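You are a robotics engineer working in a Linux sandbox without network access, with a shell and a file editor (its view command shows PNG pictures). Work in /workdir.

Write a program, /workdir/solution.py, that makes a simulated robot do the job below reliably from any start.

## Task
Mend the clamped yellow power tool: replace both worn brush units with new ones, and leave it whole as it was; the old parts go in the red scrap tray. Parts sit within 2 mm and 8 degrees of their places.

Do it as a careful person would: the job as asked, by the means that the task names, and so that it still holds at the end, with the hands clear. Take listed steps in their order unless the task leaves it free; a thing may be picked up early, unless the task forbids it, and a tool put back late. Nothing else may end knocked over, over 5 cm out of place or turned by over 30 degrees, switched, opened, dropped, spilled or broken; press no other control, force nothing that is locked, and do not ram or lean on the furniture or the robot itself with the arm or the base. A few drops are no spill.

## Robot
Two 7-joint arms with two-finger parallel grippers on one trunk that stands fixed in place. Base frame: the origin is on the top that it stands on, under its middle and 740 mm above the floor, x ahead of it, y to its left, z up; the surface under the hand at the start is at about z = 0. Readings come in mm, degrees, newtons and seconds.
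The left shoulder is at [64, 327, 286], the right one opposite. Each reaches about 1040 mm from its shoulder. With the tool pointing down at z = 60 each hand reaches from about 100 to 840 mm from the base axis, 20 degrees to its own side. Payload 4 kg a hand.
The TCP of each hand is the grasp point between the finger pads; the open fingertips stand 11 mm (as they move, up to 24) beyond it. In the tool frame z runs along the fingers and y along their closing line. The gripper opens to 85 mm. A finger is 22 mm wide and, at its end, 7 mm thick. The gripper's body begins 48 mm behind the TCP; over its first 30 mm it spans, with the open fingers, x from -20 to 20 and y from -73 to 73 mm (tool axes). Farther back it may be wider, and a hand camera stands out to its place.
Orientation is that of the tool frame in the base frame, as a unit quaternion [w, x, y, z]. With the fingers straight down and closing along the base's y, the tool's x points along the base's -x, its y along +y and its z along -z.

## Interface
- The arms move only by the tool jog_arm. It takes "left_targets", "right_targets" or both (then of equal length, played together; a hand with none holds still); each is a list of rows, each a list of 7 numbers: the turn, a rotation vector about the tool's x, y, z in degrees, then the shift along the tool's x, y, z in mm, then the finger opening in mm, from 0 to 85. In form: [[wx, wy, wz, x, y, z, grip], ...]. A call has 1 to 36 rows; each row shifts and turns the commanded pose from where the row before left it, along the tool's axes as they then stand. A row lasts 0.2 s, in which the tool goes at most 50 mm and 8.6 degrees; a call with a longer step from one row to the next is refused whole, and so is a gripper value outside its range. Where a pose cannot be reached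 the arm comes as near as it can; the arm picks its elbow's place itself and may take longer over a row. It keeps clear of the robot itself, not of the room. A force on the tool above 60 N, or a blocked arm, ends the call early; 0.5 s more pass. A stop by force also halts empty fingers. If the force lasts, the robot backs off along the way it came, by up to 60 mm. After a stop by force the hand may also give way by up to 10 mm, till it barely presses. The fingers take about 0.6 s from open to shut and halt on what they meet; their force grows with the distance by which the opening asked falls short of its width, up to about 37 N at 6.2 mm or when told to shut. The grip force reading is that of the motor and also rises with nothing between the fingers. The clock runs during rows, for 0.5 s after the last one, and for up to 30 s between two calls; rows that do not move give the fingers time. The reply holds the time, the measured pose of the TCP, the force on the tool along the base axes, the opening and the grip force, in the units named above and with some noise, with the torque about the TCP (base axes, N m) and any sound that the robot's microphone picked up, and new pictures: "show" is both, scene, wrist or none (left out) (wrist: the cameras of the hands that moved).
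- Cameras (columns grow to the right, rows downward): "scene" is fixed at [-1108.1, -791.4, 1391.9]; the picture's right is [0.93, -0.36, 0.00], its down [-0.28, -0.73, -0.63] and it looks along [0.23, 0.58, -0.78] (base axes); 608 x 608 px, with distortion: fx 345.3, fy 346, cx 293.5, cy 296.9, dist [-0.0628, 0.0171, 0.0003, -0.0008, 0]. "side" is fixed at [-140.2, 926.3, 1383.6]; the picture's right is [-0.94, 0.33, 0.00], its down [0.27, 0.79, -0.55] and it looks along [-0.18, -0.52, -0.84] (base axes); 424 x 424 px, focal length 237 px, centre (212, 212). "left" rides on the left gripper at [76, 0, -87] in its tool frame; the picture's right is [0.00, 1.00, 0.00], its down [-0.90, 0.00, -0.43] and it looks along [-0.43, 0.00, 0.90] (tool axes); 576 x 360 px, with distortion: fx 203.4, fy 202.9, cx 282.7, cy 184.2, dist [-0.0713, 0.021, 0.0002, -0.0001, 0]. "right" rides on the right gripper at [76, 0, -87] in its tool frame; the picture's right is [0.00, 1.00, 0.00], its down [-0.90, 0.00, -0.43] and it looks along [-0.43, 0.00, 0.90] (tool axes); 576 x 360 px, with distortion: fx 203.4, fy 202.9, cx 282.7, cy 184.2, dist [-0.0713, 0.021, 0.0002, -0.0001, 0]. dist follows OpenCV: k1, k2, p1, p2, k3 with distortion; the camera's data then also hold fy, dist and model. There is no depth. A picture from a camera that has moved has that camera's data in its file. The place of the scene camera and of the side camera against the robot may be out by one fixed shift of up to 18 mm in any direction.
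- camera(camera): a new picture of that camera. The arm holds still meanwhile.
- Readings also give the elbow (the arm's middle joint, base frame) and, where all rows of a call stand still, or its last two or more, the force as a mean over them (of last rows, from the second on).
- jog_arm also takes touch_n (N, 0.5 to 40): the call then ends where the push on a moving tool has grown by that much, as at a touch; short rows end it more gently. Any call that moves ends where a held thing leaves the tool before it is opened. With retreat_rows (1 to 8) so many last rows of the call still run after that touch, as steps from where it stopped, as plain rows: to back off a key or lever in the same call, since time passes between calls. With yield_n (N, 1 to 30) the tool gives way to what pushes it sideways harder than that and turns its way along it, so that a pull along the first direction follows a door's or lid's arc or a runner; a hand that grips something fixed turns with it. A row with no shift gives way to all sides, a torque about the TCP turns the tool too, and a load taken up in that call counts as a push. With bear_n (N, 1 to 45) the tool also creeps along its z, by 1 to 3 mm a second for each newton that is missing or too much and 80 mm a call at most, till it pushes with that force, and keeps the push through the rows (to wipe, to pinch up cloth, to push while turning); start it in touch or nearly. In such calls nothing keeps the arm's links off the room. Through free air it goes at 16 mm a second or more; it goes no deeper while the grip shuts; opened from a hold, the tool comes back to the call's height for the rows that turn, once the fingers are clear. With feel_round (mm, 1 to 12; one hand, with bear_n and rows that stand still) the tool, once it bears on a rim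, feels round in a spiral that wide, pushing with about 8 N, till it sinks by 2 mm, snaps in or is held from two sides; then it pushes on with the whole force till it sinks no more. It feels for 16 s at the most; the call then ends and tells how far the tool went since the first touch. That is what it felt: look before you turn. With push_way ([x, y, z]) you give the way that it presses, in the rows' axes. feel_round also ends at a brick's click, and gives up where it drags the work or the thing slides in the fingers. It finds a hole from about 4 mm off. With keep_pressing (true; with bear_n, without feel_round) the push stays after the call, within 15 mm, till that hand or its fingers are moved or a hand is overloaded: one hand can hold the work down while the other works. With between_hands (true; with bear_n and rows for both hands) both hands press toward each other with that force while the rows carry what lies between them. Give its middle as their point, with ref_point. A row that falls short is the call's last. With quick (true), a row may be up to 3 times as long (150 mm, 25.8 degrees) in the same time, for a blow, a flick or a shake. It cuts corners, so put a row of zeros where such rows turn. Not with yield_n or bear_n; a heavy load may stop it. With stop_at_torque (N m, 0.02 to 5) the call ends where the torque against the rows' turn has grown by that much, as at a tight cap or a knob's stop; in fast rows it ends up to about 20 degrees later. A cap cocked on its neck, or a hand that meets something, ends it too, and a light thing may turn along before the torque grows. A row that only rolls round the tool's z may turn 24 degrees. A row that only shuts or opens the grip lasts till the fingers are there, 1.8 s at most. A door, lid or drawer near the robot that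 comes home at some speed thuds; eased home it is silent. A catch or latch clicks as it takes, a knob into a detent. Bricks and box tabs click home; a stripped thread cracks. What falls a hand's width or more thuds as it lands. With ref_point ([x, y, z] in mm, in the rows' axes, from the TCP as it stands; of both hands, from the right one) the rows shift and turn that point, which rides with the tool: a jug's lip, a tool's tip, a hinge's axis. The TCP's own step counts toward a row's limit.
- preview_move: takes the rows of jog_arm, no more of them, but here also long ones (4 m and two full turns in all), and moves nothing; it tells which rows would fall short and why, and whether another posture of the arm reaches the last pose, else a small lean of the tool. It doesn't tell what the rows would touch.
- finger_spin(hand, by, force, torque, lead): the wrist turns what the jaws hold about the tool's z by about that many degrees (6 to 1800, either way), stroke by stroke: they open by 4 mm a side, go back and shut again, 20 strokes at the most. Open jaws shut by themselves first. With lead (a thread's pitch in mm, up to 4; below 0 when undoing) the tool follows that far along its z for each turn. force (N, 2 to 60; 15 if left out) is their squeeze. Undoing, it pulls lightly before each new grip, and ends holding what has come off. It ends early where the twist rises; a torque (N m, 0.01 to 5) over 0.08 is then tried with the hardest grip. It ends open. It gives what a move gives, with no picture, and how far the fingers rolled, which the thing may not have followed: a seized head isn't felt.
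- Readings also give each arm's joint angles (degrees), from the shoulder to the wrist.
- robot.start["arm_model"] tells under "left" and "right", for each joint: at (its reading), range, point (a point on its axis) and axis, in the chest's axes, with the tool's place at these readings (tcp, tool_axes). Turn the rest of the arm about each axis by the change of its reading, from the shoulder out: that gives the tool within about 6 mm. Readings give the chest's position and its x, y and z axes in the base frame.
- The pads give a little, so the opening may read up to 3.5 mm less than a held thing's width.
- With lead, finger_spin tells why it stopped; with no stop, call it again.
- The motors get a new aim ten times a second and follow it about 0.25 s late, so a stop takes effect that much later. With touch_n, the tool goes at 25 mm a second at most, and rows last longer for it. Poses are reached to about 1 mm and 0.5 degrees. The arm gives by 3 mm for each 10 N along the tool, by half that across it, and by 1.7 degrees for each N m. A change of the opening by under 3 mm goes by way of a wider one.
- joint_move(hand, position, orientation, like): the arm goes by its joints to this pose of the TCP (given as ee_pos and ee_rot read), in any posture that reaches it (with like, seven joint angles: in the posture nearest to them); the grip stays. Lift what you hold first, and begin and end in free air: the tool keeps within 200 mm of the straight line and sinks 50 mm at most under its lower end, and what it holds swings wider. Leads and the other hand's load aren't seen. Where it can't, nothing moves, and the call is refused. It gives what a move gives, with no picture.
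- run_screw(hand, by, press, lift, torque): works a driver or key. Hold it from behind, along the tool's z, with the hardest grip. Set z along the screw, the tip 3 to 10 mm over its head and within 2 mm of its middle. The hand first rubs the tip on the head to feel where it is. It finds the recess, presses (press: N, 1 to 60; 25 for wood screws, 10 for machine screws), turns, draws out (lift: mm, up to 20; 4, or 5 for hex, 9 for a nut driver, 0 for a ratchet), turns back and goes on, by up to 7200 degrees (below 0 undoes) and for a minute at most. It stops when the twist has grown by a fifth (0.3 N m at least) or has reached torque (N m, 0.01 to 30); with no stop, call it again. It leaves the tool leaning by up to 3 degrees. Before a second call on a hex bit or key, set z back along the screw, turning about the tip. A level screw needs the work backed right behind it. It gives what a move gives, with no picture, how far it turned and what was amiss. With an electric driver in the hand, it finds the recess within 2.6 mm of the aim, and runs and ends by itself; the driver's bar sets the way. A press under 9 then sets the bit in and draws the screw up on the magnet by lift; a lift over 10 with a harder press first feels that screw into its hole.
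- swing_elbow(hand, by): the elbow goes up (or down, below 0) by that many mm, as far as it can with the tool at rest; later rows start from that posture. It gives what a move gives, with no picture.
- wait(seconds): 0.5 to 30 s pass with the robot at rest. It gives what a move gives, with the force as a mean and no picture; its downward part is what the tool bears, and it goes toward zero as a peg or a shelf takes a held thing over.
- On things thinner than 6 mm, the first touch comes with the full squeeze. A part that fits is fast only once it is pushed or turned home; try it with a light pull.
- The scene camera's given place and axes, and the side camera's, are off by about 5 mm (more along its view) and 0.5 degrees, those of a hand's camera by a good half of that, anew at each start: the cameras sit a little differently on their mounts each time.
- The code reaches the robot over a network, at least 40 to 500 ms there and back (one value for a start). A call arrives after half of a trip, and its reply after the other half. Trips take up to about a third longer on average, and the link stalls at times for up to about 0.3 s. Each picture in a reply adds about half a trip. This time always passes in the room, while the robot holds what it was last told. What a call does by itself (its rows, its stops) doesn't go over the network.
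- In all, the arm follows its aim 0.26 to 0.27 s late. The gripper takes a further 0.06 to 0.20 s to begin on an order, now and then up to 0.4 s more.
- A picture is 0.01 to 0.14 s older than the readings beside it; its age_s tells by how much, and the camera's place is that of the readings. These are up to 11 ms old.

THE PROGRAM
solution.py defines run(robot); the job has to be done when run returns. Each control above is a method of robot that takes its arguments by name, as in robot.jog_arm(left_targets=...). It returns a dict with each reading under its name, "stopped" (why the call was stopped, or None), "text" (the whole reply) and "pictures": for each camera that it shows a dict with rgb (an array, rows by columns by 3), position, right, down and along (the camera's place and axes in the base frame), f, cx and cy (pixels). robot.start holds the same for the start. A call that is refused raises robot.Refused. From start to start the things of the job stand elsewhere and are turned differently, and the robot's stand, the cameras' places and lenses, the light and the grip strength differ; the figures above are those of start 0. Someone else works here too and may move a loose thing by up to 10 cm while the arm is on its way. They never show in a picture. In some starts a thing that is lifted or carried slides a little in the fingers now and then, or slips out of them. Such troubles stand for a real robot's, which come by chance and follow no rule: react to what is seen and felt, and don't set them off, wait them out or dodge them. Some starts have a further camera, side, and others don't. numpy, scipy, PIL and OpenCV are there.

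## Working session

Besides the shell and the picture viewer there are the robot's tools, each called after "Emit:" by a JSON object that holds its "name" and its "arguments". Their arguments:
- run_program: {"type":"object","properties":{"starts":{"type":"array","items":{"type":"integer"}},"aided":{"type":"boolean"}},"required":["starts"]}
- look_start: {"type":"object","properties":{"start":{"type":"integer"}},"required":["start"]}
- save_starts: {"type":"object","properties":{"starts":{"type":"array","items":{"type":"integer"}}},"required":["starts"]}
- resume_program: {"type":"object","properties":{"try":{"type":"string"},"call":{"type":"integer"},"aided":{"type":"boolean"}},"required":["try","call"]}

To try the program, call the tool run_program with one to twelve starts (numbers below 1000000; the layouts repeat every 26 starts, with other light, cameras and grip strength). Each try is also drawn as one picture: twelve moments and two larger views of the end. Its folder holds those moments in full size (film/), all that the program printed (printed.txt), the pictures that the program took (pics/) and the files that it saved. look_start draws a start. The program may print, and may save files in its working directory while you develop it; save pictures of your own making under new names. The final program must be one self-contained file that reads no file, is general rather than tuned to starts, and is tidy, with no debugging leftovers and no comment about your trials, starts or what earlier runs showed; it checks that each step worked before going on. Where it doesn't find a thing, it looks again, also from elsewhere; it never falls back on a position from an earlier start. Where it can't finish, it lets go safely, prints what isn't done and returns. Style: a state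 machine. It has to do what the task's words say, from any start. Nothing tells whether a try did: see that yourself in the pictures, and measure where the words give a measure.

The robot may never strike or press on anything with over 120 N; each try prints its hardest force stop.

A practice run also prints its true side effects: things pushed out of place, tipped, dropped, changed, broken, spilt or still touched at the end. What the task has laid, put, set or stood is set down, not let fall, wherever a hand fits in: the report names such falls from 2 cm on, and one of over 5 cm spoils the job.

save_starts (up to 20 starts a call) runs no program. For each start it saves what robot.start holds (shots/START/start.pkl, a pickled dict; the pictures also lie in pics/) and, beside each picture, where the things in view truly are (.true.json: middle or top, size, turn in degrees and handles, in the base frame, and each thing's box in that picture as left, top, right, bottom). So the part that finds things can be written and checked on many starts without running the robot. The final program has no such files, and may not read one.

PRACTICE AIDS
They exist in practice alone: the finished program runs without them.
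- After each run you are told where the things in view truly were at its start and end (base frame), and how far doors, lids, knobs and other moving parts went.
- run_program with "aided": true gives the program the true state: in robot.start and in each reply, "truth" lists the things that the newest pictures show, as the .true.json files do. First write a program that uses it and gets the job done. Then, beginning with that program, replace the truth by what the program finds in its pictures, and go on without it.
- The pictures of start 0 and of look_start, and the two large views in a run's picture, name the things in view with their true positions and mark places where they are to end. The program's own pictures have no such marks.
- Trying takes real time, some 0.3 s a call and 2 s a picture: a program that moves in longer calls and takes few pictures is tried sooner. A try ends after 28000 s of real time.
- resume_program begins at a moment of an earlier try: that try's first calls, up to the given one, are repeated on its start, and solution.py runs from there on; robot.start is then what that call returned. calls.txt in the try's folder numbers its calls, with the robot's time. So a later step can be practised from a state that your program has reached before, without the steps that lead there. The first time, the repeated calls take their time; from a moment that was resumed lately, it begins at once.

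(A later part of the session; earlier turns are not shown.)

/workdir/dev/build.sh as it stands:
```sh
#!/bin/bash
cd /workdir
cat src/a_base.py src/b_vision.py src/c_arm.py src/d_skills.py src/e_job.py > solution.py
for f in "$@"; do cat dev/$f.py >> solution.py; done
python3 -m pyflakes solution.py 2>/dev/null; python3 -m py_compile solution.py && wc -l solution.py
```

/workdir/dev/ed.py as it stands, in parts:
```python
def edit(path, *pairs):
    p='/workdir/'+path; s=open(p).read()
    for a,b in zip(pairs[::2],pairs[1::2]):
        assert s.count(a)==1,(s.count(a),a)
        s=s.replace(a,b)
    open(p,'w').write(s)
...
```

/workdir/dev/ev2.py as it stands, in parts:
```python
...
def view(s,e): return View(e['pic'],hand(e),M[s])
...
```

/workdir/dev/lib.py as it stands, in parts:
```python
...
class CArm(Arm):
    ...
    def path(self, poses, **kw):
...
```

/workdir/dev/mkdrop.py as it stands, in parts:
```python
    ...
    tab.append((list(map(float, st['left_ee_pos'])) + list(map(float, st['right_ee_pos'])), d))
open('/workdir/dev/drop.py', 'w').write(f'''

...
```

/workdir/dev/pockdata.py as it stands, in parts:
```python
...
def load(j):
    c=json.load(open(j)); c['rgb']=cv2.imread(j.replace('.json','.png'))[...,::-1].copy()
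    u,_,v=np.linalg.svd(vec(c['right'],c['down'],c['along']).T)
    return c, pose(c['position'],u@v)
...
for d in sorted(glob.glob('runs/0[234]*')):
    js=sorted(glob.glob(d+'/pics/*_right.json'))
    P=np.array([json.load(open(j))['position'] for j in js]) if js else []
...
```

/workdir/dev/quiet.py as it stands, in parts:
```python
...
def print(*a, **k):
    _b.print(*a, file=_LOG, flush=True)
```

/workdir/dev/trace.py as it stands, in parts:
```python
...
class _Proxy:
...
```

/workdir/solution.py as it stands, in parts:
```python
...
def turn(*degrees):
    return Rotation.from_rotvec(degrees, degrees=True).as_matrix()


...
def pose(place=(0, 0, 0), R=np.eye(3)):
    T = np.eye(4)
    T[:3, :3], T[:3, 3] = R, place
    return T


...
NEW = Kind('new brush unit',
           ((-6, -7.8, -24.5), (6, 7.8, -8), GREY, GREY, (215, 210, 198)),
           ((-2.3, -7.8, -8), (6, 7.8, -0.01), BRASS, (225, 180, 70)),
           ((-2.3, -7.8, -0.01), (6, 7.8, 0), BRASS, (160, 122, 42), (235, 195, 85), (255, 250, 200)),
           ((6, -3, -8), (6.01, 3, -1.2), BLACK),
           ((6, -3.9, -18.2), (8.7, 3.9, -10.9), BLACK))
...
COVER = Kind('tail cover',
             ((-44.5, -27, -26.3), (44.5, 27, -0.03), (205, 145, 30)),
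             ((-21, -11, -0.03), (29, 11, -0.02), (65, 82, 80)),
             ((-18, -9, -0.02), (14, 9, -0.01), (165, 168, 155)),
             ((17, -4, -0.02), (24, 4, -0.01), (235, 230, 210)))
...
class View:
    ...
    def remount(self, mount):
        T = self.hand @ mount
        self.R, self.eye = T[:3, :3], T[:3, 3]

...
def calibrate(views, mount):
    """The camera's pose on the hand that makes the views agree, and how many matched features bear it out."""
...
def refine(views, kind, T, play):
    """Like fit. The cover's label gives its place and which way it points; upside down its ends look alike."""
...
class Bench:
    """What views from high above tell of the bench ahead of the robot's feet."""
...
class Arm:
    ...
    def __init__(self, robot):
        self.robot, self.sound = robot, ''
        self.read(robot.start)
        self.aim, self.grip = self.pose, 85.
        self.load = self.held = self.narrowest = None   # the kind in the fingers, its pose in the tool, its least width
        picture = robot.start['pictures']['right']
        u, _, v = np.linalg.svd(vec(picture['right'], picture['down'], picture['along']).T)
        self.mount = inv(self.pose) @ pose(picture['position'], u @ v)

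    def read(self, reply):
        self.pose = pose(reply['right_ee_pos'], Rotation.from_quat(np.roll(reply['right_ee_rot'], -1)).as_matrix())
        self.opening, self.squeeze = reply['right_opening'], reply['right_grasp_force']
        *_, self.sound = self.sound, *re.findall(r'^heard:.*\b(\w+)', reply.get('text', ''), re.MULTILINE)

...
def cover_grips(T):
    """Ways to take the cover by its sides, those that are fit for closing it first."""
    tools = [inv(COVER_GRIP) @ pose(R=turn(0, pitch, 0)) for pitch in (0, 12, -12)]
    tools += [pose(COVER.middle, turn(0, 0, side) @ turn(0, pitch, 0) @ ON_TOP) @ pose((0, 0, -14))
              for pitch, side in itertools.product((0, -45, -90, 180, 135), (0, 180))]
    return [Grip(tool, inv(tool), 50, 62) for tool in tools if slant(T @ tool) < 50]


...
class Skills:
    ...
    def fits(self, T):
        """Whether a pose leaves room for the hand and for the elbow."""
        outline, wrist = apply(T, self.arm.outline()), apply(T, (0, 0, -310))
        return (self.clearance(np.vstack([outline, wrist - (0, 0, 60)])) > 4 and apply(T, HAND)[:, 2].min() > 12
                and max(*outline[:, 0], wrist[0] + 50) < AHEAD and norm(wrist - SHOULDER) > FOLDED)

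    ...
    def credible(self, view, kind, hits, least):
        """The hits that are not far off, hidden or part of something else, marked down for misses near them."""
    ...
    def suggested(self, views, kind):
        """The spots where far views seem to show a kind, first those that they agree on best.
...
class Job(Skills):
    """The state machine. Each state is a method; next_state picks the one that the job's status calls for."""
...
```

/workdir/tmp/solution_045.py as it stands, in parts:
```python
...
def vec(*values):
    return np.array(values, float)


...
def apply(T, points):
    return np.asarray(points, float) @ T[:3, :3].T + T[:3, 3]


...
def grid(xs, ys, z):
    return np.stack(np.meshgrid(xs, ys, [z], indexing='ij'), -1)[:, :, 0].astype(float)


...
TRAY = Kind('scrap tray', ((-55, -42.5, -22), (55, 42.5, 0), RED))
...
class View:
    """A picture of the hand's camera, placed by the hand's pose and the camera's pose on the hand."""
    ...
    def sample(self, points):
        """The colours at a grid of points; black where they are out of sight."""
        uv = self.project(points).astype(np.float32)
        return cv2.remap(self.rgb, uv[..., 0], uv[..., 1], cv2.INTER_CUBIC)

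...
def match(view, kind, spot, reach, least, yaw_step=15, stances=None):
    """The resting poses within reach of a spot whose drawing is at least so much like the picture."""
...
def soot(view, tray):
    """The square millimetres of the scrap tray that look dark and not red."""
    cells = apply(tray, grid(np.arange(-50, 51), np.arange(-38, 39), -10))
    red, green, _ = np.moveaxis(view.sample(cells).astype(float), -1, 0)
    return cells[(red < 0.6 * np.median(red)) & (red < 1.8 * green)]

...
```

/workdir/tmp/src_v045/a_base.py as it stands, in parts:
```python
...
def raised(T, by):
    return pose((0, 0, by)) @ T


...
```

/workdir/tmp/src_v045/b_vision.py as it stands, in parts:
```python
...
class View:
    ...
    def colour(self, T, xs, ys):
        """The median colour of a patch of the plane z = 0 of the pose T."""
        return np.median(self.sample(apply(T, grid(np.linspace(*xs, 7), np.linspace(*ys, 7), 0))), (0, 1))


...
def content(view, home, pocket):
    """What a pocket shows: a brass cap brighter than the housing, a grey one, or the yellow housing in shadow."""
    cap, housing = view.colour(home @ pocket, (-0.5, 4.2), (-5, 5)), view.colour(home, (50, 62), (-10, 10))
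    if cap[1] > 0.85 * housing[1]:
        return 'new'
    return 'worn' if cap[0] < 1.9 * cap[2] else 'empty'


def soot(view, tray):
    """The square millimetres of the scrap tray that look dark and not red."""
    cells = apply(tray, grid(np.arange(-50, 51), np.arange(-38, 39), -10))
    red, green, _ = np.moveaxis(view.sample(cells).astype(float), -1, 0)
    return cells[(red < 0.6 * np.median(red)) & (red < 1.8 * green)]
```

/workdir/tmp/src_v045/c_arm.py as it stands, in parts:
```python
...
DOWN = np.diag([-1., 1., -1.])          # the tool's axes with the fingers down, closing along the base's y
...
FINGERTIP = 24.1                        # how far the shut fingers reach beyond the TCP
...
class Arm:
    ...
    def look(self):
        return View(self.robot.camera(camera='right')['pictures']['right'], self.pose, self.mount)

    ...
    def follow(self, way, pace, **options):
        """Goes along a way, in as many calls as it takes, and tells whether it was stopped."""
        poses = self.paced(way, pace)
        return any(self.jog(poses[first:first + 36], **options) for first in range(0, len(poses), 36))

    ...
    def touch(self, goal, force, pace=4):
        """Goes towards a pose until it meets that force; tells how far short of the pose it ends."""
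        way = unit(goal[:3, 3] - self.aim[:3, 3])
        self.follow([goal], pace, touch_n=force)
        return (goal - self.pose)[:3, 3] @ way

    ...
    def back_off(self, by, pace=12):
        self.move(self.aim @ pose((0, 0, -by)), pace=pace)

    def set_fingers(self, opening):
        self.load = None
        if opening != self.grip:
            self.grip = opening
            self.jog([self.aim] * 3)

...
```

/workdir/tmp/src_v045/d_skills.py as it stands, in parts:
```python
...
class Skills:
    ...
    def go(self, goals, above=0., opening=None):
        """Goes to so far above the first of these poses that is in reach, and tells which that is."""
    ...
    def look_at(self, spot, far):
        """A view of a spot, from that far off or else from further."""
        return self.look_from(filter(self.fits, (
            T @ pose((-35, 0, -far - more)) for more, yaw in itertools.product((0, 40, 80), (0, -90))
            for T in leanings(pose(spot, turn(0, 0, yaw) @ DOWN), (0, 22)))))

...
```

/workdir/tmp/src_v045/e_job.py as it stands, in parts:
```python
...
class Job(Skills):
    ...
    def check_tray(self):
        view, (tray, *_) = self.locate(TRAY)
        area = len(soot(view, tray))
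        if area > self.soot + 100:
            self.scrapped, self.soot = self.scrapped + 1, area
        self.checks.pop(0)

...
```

View /workdir/tmp/a.png

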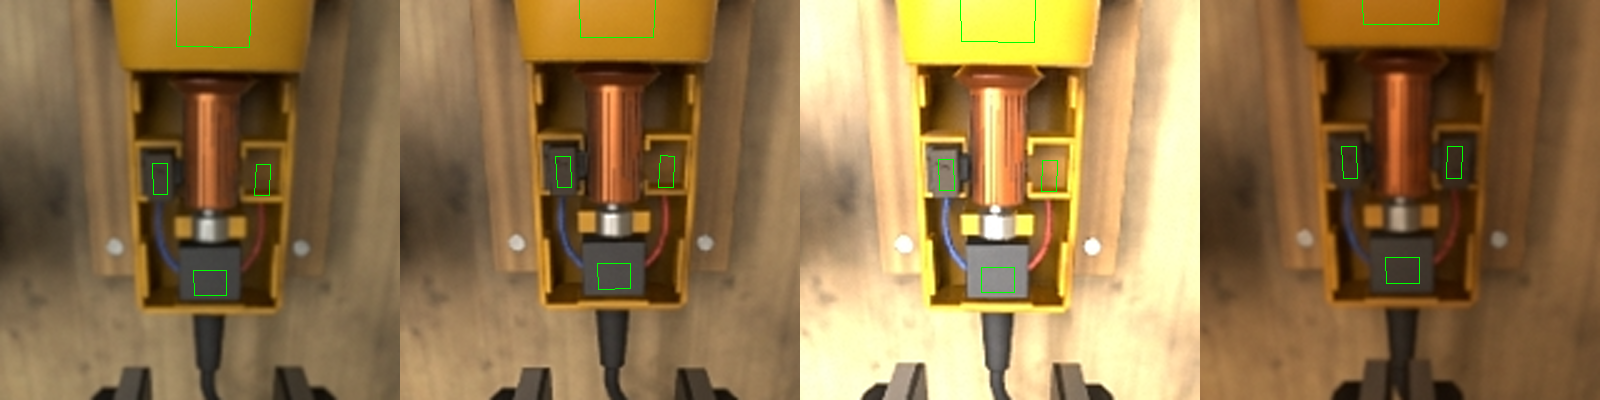

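```bash
cd /workdir && cat > dev/pf4.py <<'EOF'
import sys, pickle
sys.path.insert(0,'/workdir/tmp')
from solution_045 import *
np.set_printoptions(precision=2,suppress=True,linewidth=200)
D=pickle.load(open('tmp/pock.pkl','rb'))
def soot2(view, tray, k):
    cells = apply(tray, grid(np.arange(-50, 51), np.arange(-38, 39), -10))
    red, green, _ = np.moveaxis(view.sample(cells)+1., -1, 0)
    return cells[(red < 0.6 * np.median(red)) & (red/green < k*np.median(red/green))]
out=[]; seen=set()
for r in D[::-1]:
    s=r['d'].split('start')[1]
    if len(r['trays'])!=4 or s in seen: continue
    seen.add(s); row=[]
    for c,T in r['trays']:
        v=View(c,T,np.eye(4)); h=match(v,TRAY,vec(31,-210,0),30,0.5)
        if not h: row=None; print('no tray',r['d']); break
        t=h[0][1]
        cells = apply(t, grid(np.arange(-50, 51), np.arange(-38, 39), -10)); col=np.median(v.sample(cells),(0,1))
        row.append([len(soot(v,t)),len(soot2(v,t,0.5)),len(soot2(v,t,0.6)),h[0][0],col[0]/col[1],v.gain])
    if row: out.append((r['d'],np.array(row)))
A=np.array([o[1] for o in out]); print(A.shape)
for k,n in enumerate(['abs','rel.5','rel.6']):
    e=A[:,0,k]; d1=A[:,1,k]; d2=A[:,3,k]-A[:,1,k]; d0=abs(A[:,2,k]-A[:,1,k])
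    print(n,'empty',np.percentile(e,[50,99,100]),'first',np.percentile(d1,[0,2,50,100]),out[d1.argmin()][0],'second',np.percentile(d2,[0,2,50,100]),out[d2.argmin()][0],'same',np.percentile(d0,[50,98,100]))
print('likeness',np.percentile(A[:,:,3],[0,2,50]),'tray r/g',np.percentile(A[:,:,4],[0,2,50,100]))
print('gain',np.sort(A[:,0,5]))
EOF
time python3 dev/pf4.py
```

```text
(111, 4, 6)
abs empty [0. 0. 0.] first [234.  285.8 404.  495. ] runs/032_start22 second [329.  350.8 436.  519. ] runs/045_start355560 same [12.  84.6 97. ]
rel.5 empty [0. 0. 0.] first [142.  151.8 245.  428. ] runs/032_start22 second [253.  265.2 309.  443. ] runs/045_start300015 same [ 10.   70.2 132. ]
rel.6 empty [0. 0. 0.] first [252.  283.6 385.  479. ] runs/032_start22 second [318.  351.2 408.  482. ] runs/025_start157 same [11.  78.4 91. ]
likeness [0.7  0.76 0.79] tray r/g [2.41 2.54 2.79 3.19]
gain [0.7  0.7  0.7  0.7  0.7  0.7  0.7  0.7  0.7  0.7  0.72 0.73 0.74 0.74 0.74 0.75 0.75 0.75 0.76 0.76 0.76 0.76 0.76 0.77 0.77 0.77 0.77 0.77 0.78 0.78 0.78 0.78 0.8  0.8  0.81 0.81 0.81 0.81 0.81
 0.81 0.82 0.82 0.82 0.82 0.83 0.83 0.83 0.83 0.83 0.83 0.83 0.84 0.84 0.85 0.85 0.85 0.86 0.86 0.86 0.88 0.88 0.88 0.89 0.89 0.89 0.89 0.9  0.91 0.91 0.91 0.92 0.92 0.92 0.92 0.92 0.92 0.93 0.94
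 0.94 0.94 0.94 0.94 0.95 0.95 0.97 0.97 0.97 0.98 0.99 0.99 0.99 0.99 0.99 1.   1.   1.   1.01 1.02 1.03 1.06 1.07 1.07 1.07 1.08 1.08 1.09 1.11 1.12 1.19 1.25 1.98]
real	0m13.893s
user	0m13.550s
sys	0m0.488s
```

```bash
cd /workdir && python3 - <<'EOF'
import sys; sys.path.insert(0,'/workdir/dev')
from ed import *
edit('src/b_vision.py',
'''    """What a pocket shows: a brass cap brighter than the housing, a grey one, or the yellow housing in shadow."""
    cap, housing = view.colour(home @ pocket, (-0.5, 4.2), (-5, 5)), view.colour(home, (50, 62), (-10, 10))
    if cap[1] > 0.85 * housing[1]:
        return 'new'
    return 'worn' if cap[0] < 1.9 * cap[2] else 'empty'
''',
'''    """What a pocket shows: a brass cap as bright as the housing, one as grey as the switch, or a yellow floor."""
    cap, housing = view.colour(home @ pocket, (-0.5, 4.2), (-5, 5)), view.colour(home, (50, 62), (-10, 10))
    if cap[1] > 0.85 * housing[1]:
        return 'new'
    red, _, blue = cap / view.colour(raised(home, -18), (-33, -23), (-6, 6))
    return 'worn' if red < 1.68 * blue else 'empty'
''',
'''    """The square millimetres of the scrap tray that look dark and not red."""
    cells = apply(tray, grid(np.arange(-50, 51), np.arange(-38, 39), -10))
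    red, green, _ = np.moveaxis(view.sample(cells).astype(float), -1, 0)
    return cells[(red < 0.6 * np.median(red)) & (red < 1.8 * green)]
''',
'''    """The square millimetres of the scrap tray that look darker and less red than the rest of it."""
    cells = apply(tray, grid(np.arange(-50, 51), np.arange(-38, 39), -10))
    red, green, _ = np.moveaxis(view.sample(cells) + 1., -1, 0)
    return cells[(red < 0.6 * np.median(red)) & (red / green < 0.6 * np.median(red / green))]
''')
edit('src/e_job.py','if area > self.soot + 100:','if area > self.soot + 160:')
EOF
rm tmp/pock.pkl; df -h /workdir | tail -1; du -sh shots/0
```

```text
/dev/vda        252G  8.0G   74G  10% /
4.2M	shots/0
```

Emit:
{"name": "save_starts", "arguments": {"starts": [600001,600002,600003,600004,600005,600006,600007,600008,600009,600010,600011,600012,600013,600014,600015,600016,600017,600018,600019,600020]}}

```text
shots/600001: start.pkl, pics/000_scene.true.json, pics/000_right.true.json, pics/000_left.true.json, pics/000_side.true.json
shots/600002: start.pkl, pics/000_scene.true.json, pics/000_right.true.json, pics/000_left.true.json, pics/000_side.true.json
shots/600003: start.pkl, pics/000_scene.true.json, pics/000_right.true.json, pics/000_left.true.json, pics/000_side.true.json
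shots/600004: start.pkl, pics/000_scene.true.json, pics/000_right.true.json, pics/000_left.true.json, pics/000_side.true.json
shots/600005: start.pkl, pics/000_scene.true.json, pics/000_right.true.json, pics/000_left.true.json, pics/000_side.true.json
shots/600006: start.pkl, pics/000_scene.true.json, pics/000_right.true.json, pics/000_left.true.json, pics/000_side.true.json
shots/600007: start.pkl, pics/000_scene.true.json, pics/000_right.true.json, pics/000_left.true.json, pics/000_side.true.json
shots/600008: start.pkl, pics/000_scene.true.json, pics/000_right.true.json, pics/000_left.true.json, pics/000_side.true.json
shots/600009: start.pkl, pics/000_scene.true.json, pics/000_right.true.json, pics/000_left.true.json, pics/000_side.true.json
shots/600010: start.pkl, pics/000_scene.true.json, pics/000_right.true.json, pics/000_left.true.json, pics/000_side.true.json
shots/600011: start.pkl, pics/000_scene.true.json, pics/000_right.true.json, pics/000_left.true.json, pics/000_side.true.json
shots/600012: start.pkl, pics/000_scene.true.json, pics/000_right.true.json, pics/000_left.true.json, pics/000_side.true.json
shots/600013: start.pkl, pics/000_scene.true.json, pics/000_right.true.json, pics/000_left.true.json, pics/000_side.true.json
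shots/600014: start.pkl, pics/000_scene.true.json, pics/000_right.true.json, pics/000_left.true.json, pics/000_side.true.json
shots/600015: start.pkl, pics/000_scene.true.json, pics/000_right.true.json, pics/000_left.true.json, pics/000_side.true.json
shots/600016: start.pkl, pics/000_scene.true.json, pics/000_right.true.json, pics/000_left.true.json, pics/000_side.true.json
shots/600017: start.pkl, pics/000_scene.true.json, pics/000_right.true.json, pics/000_left.true.json, pics/000_side.true.json
shots/600018: start.pkl, pics/000_scene.true.json, pics/000_right.true.json, pics/000_left.true.json, pics/000_side.true.json
shots/600019: start.pkl, pics/000_scene.true.json, pics/000_right.true.json, pics/000_left.true.json, pics/000_side.true.json
shots/600020: start.pkl, pics/000_scene.true.json, pics/000_right.true.json, pics/000_left.true.json, pics/000_side.true.json
```

```bash
cd /workdir && cat > dev/camstats.py <<'EOF'
import glob, cv2, numpy as np
np.set_printoptions(precision=2,suppress=True,linewidth=200)
S={}
for d in glob.glob('runs/*_start*')+glob.glob('shots/*'):
    s=d.split('start')[-1].split('/')[-1]
    if s not in S and glob.glob(d+'/pics/000_scene.png'): S[s]=d
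print(len(S))
for cam in ('right','left','scene','side'):
    R=[]
    for s,d in S.items():
        im=cv2.imread(f'{d}/pics/000_{cam}.png')
        if im is None: continue
        im=im[...,::-1].astype(float)
        if cam in('right','left'): im=im[:180]
        wood=(im[...,0]>im[...,2]*1.15)&(im[...,1]>im[...,2]*1.05)
        m=np.median(im[wood],0) if wood.sum()>1000 else np.median(im,(0,1))
        g=im.mean(-1); noise=np.median(abs(g-cv2.blur(g,(3,3))))/0.6745
        hi=abs(cv2.Laplacian(cv2.GaussianBlur(g,None,0.7),-1)); lo=abs(cv2.Laplacian(cv2.GaussianBlur(g,None,2.5),-1))
        R.append((int(s),m[1],m[0]/m[2],m[1]/np.sqrt(m[0]*m[2]),noise,np.percentile(hi,99)/np.percentile(lo,99)))
    R=np.array(R); print(cam,len(R))
    for k,n in enumerate(['green','r/b','tint','noise','sharp'],1):
        o=np.argsort(R[:,k]); print('  ',n,R[o[:4],k],np.median(R[:,k]).round(2),R[o[-4:],k],R[o[[0,1,-2,-1]],0].astype(int))
EOF
python3 dev/camstats.py
```

```text
137
right 137
   green [84. 92. 95. 96.] 121.0 [152. 157. 158. 237.] [421126 282224 106789      6]
   r/b [1.41 1.44 1.48 1.48] 1.65 [1.95 1.96 1.97 2.2 ] [     6 236669 600004 500060]
   tint [1.04 1.04 1.05 1.05] 1.07 [1.1  1.11 1.11 1.12] [ 73456     10 208339   1051]
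   noise [0.88 0.93 0.93 0.93] 1.26 [1.81 1.87 1.87 1.87] [600012     14 161234     13]
   sharp [3.88 4.11 4.15 4.16] 6.13 [ 9.02  9.15 10.08 10.14] [    14 181114 888123     23]
left 137
   green [77. 88. 91. 91.] 123.0 [152. 155. 156. 174.] [500141 333348   2098 208339]
   r/b [1.44 1.45 1.47 1.47] 1.64 [1.88 1.9  1.92 1.99] [  2106     15   2100 117890]
   tint [1.03 1.04 1.04 1.04] 1.07 [1.11 1.11 1.12 1.12] [    14 181114   2096     25]
   noise [0.93 0.99 0.99 0.99] 1.43 [1.92 1.98 2.09 2.14] [ 31417 500114 344459 600019]
   sharp [4.04 4.1  4.22 4.24] 6.83 [ 9.87 10.02 10.58 11.07] [  1048   1049 600019 344459]
scene 137
   green [74. 75. 77. 77.] 100.0 [128. 128. 129. 146.] [  1048 150123 300015  90211]
   r/b [1.27 1.28 1.28 1.29] 1.43 [1.6  1.62 1.67 1.72] [  1048 236669      7 117890]
   tint [1.01 1.01 1.02 1.02] 1.05 [1.09 1.09 1.1  1.1 ] [  2107   2101 500060   1051]
   noise [1.04 1.1  1.1  1.15] 1.43 [1.87 1.87 1.98 2.03] [150123 600008 344712 410041]
   sharp [5.96 5.97 6.01 6.04] 7.47 [9.09 9.14 9.18 9.35] [150123 600008   1053 410041]
side 137
   green [69. 71. 73. 76.] 99.0 [132. 135. 143. 154.] [    18 600016 500087   1044]
   r/b [1.23 1.25 1.26 1.28] 1.41 [1.62 1.62 1.64 1.65] [600012 192225      7 355560]
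   tint [1.01 1.01 1.01 1.02] 1.05 [1.1 1.1 1.1 1.1] [500006     23 500033 192225]
   noise [1.48 1.54 1.59 1.65] 2.36 [3.51 3.84 3.95 4.72] [   211     22 322237 300015]
   sharp [7.1  7.17 7.2  7.26] 9.73 [12.39 12.41 12.46 12.56] [600019  90211 388893   1048]
```

```bash
cd /workdir && dev/build.sh && cat > dev/restore_lib.py <<'EOF'
import glob as _glob, json as _json
def _load(d, mount):
    out = []
    for j in sorted(_glob.glob(d + '/pics/*_right.json')):
        c = _json.load(open(j)); c['rgb'] = cv2.imread(j.replace('.json', '.png'))[..., ::-1].copy()
        u, _, v = np.linalg.svd(vec(c['right'], c['down'], c['along']).T)
        out.append(View(c, pose(c['position'], u @ v) @ inv(mount), mount))
    return out
def _restore(job, d):
    """Puts a job in the state after its survey, from the pictures of an earlier try."""
    V = _load(d, job.arm.mount); over, near, back = V[1:3], V[3:8], V[8:10]
    home, _ = refine(over, COVER, pose((151, 5.5, 82.4), turn(0, 0, 90)), (4, 4, 0, 0, 0, 5))
    job.bench, job.overview = Bench(over, home), over
    mount, _ = calibrate(over + near + back, job.arm.mount)
    home, _ = refine(near + back, COVER, home, (4, 4, 3, 0, 0, 3))
    job.arm.mount, job.home, job.shut, job.calibrated = mount, home, home, True
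    for v in V: v.remount(mount)
    for kind in NEW, TRAY: job.places[kind] = job.suggested(over[:1] + back, kind)
    job.untouched = over + back
    return V
EOF
cat > dev/off.py <<'EOF'
import sys, pickle; sys.path.insert(0,'/workdir')
exec(open('/workdir/solution.py').read().split('# ================')[0]); exec(open('/workdir/dev/restore_lib.py').read())
np.set_printoptions(suppress=True, linewidth=250, precision=2)
class _R:
    Refused=type('Refused',(Exception,),{})
    start=pickle.load(open('/workdir/shots/0/start.pkl','rb'))
def offline(d):
    job=Job(_R); return job,_restore(job,d)
def _d(T): return f'{T[:3,3].round(1)} yaw {np.degrees(np.arctan2(T[1,0],T[0,0])):.1f} z{T[:3,2].round(2)}'
EOF
cat > tmp/t1.py <<'EOF'
exec(open('/workdir/dev/off.py').read())
job,V=offline('runs/048_start500141')
print(_d(job.home))
for i in (11,13,16,17,21,28,32,33):
    for l,T in match(V[i],COVER,vec(215,-60,0),60,0.4)[:1]:
        print(i,round(l,2),_d(T),len(job.credible(V[i],COVER,[(l,T)],0.48)),[job.fits(T@g.tool) for g in cover_grips(T)])
        T2,q=refine([V[i]],COVER,T,(4,4,0,0,0,8)); print('     ',_d(T2),round(q,2))
T=match(V[17],COVER,vec(200,-45,0),60,0.4)[0][1]
T2,q=refine([V[16],V[17]],COVER,T,(6,6,6,15,15,8)); print(_d(T2),q)
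EOF
python3 tmp/t1.py; grep -n -E "look|match|refused|==" runs/042_start84567/log.txt | tail -50 | cut -c1-240
```

```text
1220 solution.py
[150.7   6.7  82.7] yaw 90.1 z[0. 0. 1.]
11 0.74 [211.8 -85.7  26.3] yaw 60.0 z[0. 0. 1.] 1 [np.False_, np.False_, np.False_, np.False_, np.False_, np.False_, np.False_]
      [213.1 -85.8  26.3] yaw 67.2 z[0. 0. 1.] 0.75
13 0.59 [211.6 -93.5  26.3] yaw 60.0 z[0. 0. 1.] 1 [np.False_, np.False_, np.False_, np.False_, np.False_, np.False_, np.False_]
      [216.4 -94.   26.3] yaw 69.1 z[0. 0. 1.] 0.76
16 0.61 [201.7 -41.4  26.3] yaw 45.0 z[0. 0. 1.] 1 [np.False_, np.False_, np.False_, np.False_, np.False_, np.False_, np.False_]
      [202.9 -43.8  26.3] yaw 52.0 z[0. 0. 1.] 0.86
17 0.63 [201.3 -42.7  26.3] yaw 45.0 z[0. 0. 1.] 0 [np.False_, np.False_, np.False_, np.False_, np.False_, np.False_, np.False_]
      [203.9 -46.4  26.3] yaw 52.1 z[0. 0. 1.] 0.85
21 0.63 [201.3 -42.7  26.3] yaw 45.0 z[0. 0. 1.] 0 [np.False_, np.False_, np.False_, np.False_, np.False_, np.False_, np.False_]
      [203.8 -46.3  26.3] yaw 52.1 z[0. 0. 1.] 0.85
28 0.62 [201.4 -42.8  26.3] yaw 45.0 z[0. 0. 1.] 0 [np.False_, np.False_, np.False_, np.False_, np.False_, np.False_, np.False_]
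      [204.3 -46.5  26.3] yaw 52.2 z[0. 0. 1.] 0.85
32 0.63 [201.4 -43.   26.3] yaw 45.0 z[0. 0. 1.] 1 [np.False_, np.False_, np.False_, np.False_, np.False_, np.False_, np.False_]
      [203.9 -46.   26.3] yaw 52.2 z[0. 0. 1.] 0.86
33 0.62 [201.4 -42.9  26.3] yaw 45.0 z[0. 0. 1.] 0 [np.False_, np.False_, np.False_, np.False_, np.False_, np.False_, np.False_]
      [203.8 -46.4  26.3] yaw 52.1 z[0. 0. 1.] 0.86
[202.1 -45.8  34.2] yaw 52.1 z[ 0.21 -0.17  0.96] 0.9658045044991725grep: runs/042_start84567/log.txt: No such file or directory
```

```bash
cd /workdir && grep -n -E "look|match|refused|==|stopped" runs/041_start84567/log.txt | tail -62 | head -44 | cut -c1-260; cat runs/042_start84567/printed.txt | head -60 | cut -c1-200
```

```text
244:   look 33
250:      previews refused 4 right hand would fall short: row 5, 6, 7, 8, 9, 10, 11, 12, 13, 14, 15, 16, 17, 18, 19 (row 5: joint 4 at its end (1 is at the shoulder); short by 24.0 mm and 1
254:   look 34
255:      match new brush unit 
256:      match new brush unit 
258:      previews refused 24 right hand would fall short: row 4, 5, 6, 7, 8, 9, 10, 11, 12, 13, 14, 15, 16, 17, 18, 19 (row 4: the arm would meet the robot's body; short by 40.0 mm and 21.0
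262:   look 35
264:   look 36
269:   look 37
271:   look 38
276:   look 39
278:   look 40
285:   look 41
286:      match new brush unit 
287:      match new brush unit 0.50 [ 283.9 -301.9    8.7] yaw -90.0 z[-0. -1.  0.]
288:== fetch_unit cover=parked ['new', 'empty'] scrapped=2 real 856 tail[[318,-324]] scra[[33,-208]]
289:      previews refused 7 right hand would fall short: row 10, 11, 12, 13, 14, 15, 16, 17, 18, 19 (row 10: the arm would meet the other arm; short by 10.0 mm and 1.0 degrees; no clear po
292:   look 42
294:   look 43
302:   look 44
304:   look 45
310:      previews refused 1 right hand would fall short: row 14, 15, 16, 17, 18, 19 (row 14: the arm would meet the robot's body; short by 5.0 mm and 12.0 degrees; no clear posture reaches
313:   look 46
314:      match new brush unit 
315:      match new brush unit 
316:      previews refused 80 right hand would fall short: row 7, 8, 9, 10, 11, 12, 13, 14, 15, 16, 17 (row 7: the arm would meet the robot's body; short by 5.0 mm and 1.0 degrees; no clear 
322:   look 47
324:   look 48
329:   look 49
331:   look 50
336:   look 51
338:   look 52
345:   look 53
346:      match new brush unit 
347:      match new brush unit 0.49 [ 283.6 -302.4    8.7] yaw -90.0 z[-0. -1.  0.]
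348:== fetch_unit cover=parked ['new', 'empty'] scrapped=2 real 1079 tail[[318,-324]] scra[[33,-208]]
349:      previews refused 7 right hand would fall short: row 10, 11, 12, 13, 14, 15, 16, 17, 18, 19 (row 10: the arm would meet the other arm; short by 12.0 mm and 1.0 degrees; no clear po
352:   look 54
354:   look 55
360:      previews refused 2 right hand would fall short: row 6, 7, 8, 9, 10, 11, 12, 13, 14, 15, 16, 17, 18, 19 (row 6: joint 3, 7 at its end (1 is at the shoulder); short by 6.0 mm and 10
363:   look 56
365:   look 57
371:      previews refused 14 right hand would fall short: row 10, 11, 12, 13, 14, 15, 16, 17, 18, 19 (row 10: the arm would meet the robot's body; short by 10.0 mm and 11.0 degrees; no clea
374:   look 58
scene [('tail cover', [310.0, -323.0, 12.0], 163.0, 0)]
side [('tail cover', [310.0, -323.0, 12.0], 163.0, 0)]
right [('new brush unit', [6.0, 105.0, 17.0], -81.0, 0), ('new brush unit', [-1.0, 148.0, 17.0], -73.0, 0), ('tail cover', [310.0, -323.0, 12.0], 163.0, 0), ('worn brush unit', [168.0, 17.0, 59.0], -9
left [('new brush unit', [6.0, 105.0, 17.0], -81.0, 0), ('new brush unit', [-1.0, 148.0, 17.0], -73.0, 0), ('tail cover', [310.0, -323.0, 12.0], 163.0, 0), ('worn brush unit', [168.0, 17.0, 59.0], -90
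```

```bash
cd /workdir && grep camera runs/048_start500141/calls.txt | sed -n '10,18p'; cat > dev/x_drag.py <<'EOF'


def run(robot):
    proxy = _Proxy(robot); job = proxy.job = Job(proxy); arm = job.arm
    _restore(job, '/workdir/runs/048_start500141')
    top = vec(203, -46, 34)
    yaw = -90
    goals = [pose(top + (0, 0, FINGERTIP), turn(0, 0, y) @ DOWN) for y in (-90, -135, -45, 0)]
    _p([job.fits(g) for g in goals]); arm.set_fingers(0); _p([job.fits(g) for g in goals])
    goals = list(filter(job.fits, goals)) or goals
    g = goals[job.go(goals, 25, opening=0)]
    arm.touch(raised(g, -15), 4, pace=3)
    arm.look()
    arm.follow([pose((60, -25, 0)) @ arm.aim], 5, bear_n=5)
    arm.aim = arm.pose
    arm.look()
    arm.back_off(30)
    job.look_at(vec(240, -60, 0), 130)
    print(open('log.txt').read())
EOF
dev/build.sh trace restore_lib x_drag
```

```text
41 87.2 s camera
50 101.8 s camera
53 104.4 s camera
57 113.5 s camera
63 124.0 s camera
66 129.0 s camera
75 141.7 s camera
87 164.6 s camera
90 167.1 s camera
1319 solution.py
```

Emit:
{"name": "resume_program", "arguments": {"try": "048_start500141", "call": 75, "aided": true}}

```text
start 500141: the program ran to its end; ended at 183 s after 14 calls; force stops 0; side effects: none; picture: runs/050_start500141/film.png
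truly, at the start (base frame, mm): tail cover middle [151.0, 5.0, 68.0], turned -90.0 degrees; scrap tray top [31.0, -210.0, 4.0], turned -93.0 degrees; grinder leaflet middle [398.0, 238.0, 133.0], turned -96.0 degrees; stator middle [208.0, 645.0, 33.0], turned -90.0 degrees; fan cowl middle [96.0, 525.0, 21.0], turned -90.0 degrees; loose mains plug middle [427.0, -160.0, 12.0], turned -90.0 degrees; motor leaflet middle [435.0, 830.0, 133.0], turned -90.0 degrees; black mains lead middle [377.0, -194.0, 8.0]
truly, at the end (base frame, mm): tail cover middle [353.0, -280.0, 12.0], turned -47.0 degrees; worn brush unit middle [168.0, 17.0, 59.0], turned -90.0 degrees; scrap tray top [31.0, -210.0, 4.0], turned -93.0 degrees; black mains lead middle [378.0, -192.0, 8.0]; loose mains plug middle [427.0, -160.0, 12.0], turned -90.0 degrees; red scrap tray middle [31.0, -210.0, 11.0], turned -93.0 degrees; grinder leaflet middle [398.0, 238.0, 133.0], turned -96.0 degrees; stator middle [208.0, 645.0, 33.0], turned -90.0 degrees; battery cell middle [224.0, -428.0, 14.0], turned 0.0 degrees; spares tray middle [8.0, 199.0, 4.0], turned -79.0 degrees; fan cowl middle [96.0, 525.0, 21.0], turned -90.0 degrees; battery cell middle [138.0, -428.0, 14.0], turned 180.0 degrees; motor leaflet middle [435.0, 830.0, 133.0], turned -90.0 degrees; battery cell middle [224.0, -467.0, 14.0], turned 0.0 degrees; battery cell middle [138.0, -467.0, 14.0], turned 180.0 degrees
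      fit 2v [147.3   3.9  82.4] yaw 89.8 z[0. 0. 1.] q 0.99 moved [-1.6  3.7  0. ]
      calibrate 2872
      fit 7v [150.7   6.7  82.7] yaw 90.1 z[0. 0. 1.] q 0.97 moved [ 2.8 -3.3  0.3]
      scan new brush unit 0.65 [433. 415.] | 0.63 [105.  95.] | 0.63 [364. 396.] | 0.60 [193.  95.] | 0.57 [116. 167.] | 0.57 [383. -47.]
      scan new brush unit 0.62 [  5. 180.] | 0.59 [  2. 223.] | 0.59 [104. 145.] | 0.56 [158. 139.] | 0.54 [187. 104.]
      scan new brush unit 0.72 [188.  91.] | 0.66 [ -0. 222.] | 0.63 [  5. 178.] | 0.51 [110. 106.] | 0.51 [101. 170.]
      scan scrap tray 
      scan scrap tray 0.77 [  32. -213.]
      scan scrap tray 0.79 [  30. -208.]
[np.False_, np.False_, np.True_, np.True_]
   #1 t161 n3  [ 378.  -266.6  100.8] yaw 139.9 z[ 0.   -0.02 -1.  ] f [0.5, -0.4, -0.2] open 0.0 17.3  
[np.True_, np.True_, np.False_, np.True_]
   #3 t162 n5  [ 377.5 -266.5  123.2] yaw 140.0 z[ 0.01 -0.01 -1.  ] f [-0.1, -1.2, 0.4] open 0.0 17.7  
   #4 t166 n13  [202.2 -47.3 122.6] yaw 90.2 z[ 0. -0. -1.] f [0.7, 0.3, -0.7] open 0.0 18.2  
   #5 t168 n9 {'touch_n': 8} [202.3 -48.1  84.2] yaw 90.2 z[ 0. -0. -1.] f [-0.5, -0.8, 0.6] open 0.0 17.3  
   #6 t172 n15 {'touch_n': 4} [202.2 -46.7  42.5] yaw 90.2 z[ 0. -0. -1.] f [-0.1, -0.6, 0.2] open 0.0 17.1  
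   look 0 | tail [353.0, -280.0, 12.0] y-47.0 t0 | worn [168.0, 17.0, 59.0] y-90.0 t0 | worn [134.0, 17.0, 59.0] y90.0 t0 | red  [31.0, -210.0, 11.0] y-93.0 t0
   #8 t175 n15 {'bear_n': 5} [262.1 -71.6  23.9] yaw 90.2 z[-0. -0. -1.] f [-1.9, 0.6, 4.1] open 0.0 18.1  
   look 1 | tail [353.0, -280.0, 12.0] y-47.0 t0 | red  [31.0, -210.0, 11.0] y-93.0 t0
   #10 t177 n6  [262.4 -71.   51.8] yaw 90.2 z[ 0.  0. -1.] f [0.3, 0.3, 1.2] open 0.0 17.7  
   #12 t179 n7  [262.1 -71.8 129.5] yaw 90.2 z[ 0.  0. -1.] f [0.4, -0.5, 0.5] open 0.0 17.6  
   #13 t183 n16  [274.8 -60.7 129.2] yaw 179.8 z[ 0.    0.01 -1.  ] f [-0.3, 0.0, 1.0] open 0.0 17.4  
   look 2 | tail [353.0, -280.0, 12.0] y-47.0 t0 | worn [168.0, 17.0, 59.0] y-90.0 t0 | red  [31.0, -210.0, 11.0] y-93.0 t0
```

```bash
cd /workdir; ls; ls src dev; wc -l src/*.py; cat dev/build.sh
```

```text
__pycache__
dev
pics
runs
shots
solution.py
src
start0
tmp
dev:
an1.py
ba.py
build.sh
c1.py
c10.py
c11.py
c12.py
c13.py
c14.py
c15.py
c16.py
c17.py
c2.py
c3.py
c4.py
c5.py
c6.py
c7.py
c8.py
c9.py
camstats.py
data.py
drop.py
e1.py
e10.py
e11.py
e12.py
e2.py
e3.py
e4.py
e5.py
e6.py
e7.py
e8.py
e9.py
ed.py
endcheck.py
ev.py
ev2.py
geo.py
kin.py
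lib.py
margins.py
mkdrop.py
mont.py
mot.py
o1.py
off.py
p1.py
pf2.py
pf3.py
pf4.py
pockdata.py
pockfeat.py
quiet.py
restore_lib.py
seatstats.py
sheet.py
trace.py
v0.py
v1.py
v2.py
v3.py
x_drag.py

src:
a_base.py
b_vision.py
c_arm.py
d_skills.py
e_job.py
  174 src/a_base.py
  278 src/b_vision.py
  152 src/c_arm.py
  301 src/d_skills.py
  315 src/e_job.py
 1220 total
#!/bin/bash
cd /workdir
cat src/a_base.py src/b_vision.py src/c_arm.py src/d_skills.py src/e_job.py > solution.py
for f in "$@"; do cat dev/$f.py >> solution.py; done
python3 -m pyflakes solution.py 2>/dev/null; python3 -m py_compile solution.py && wc -l solution.py
```

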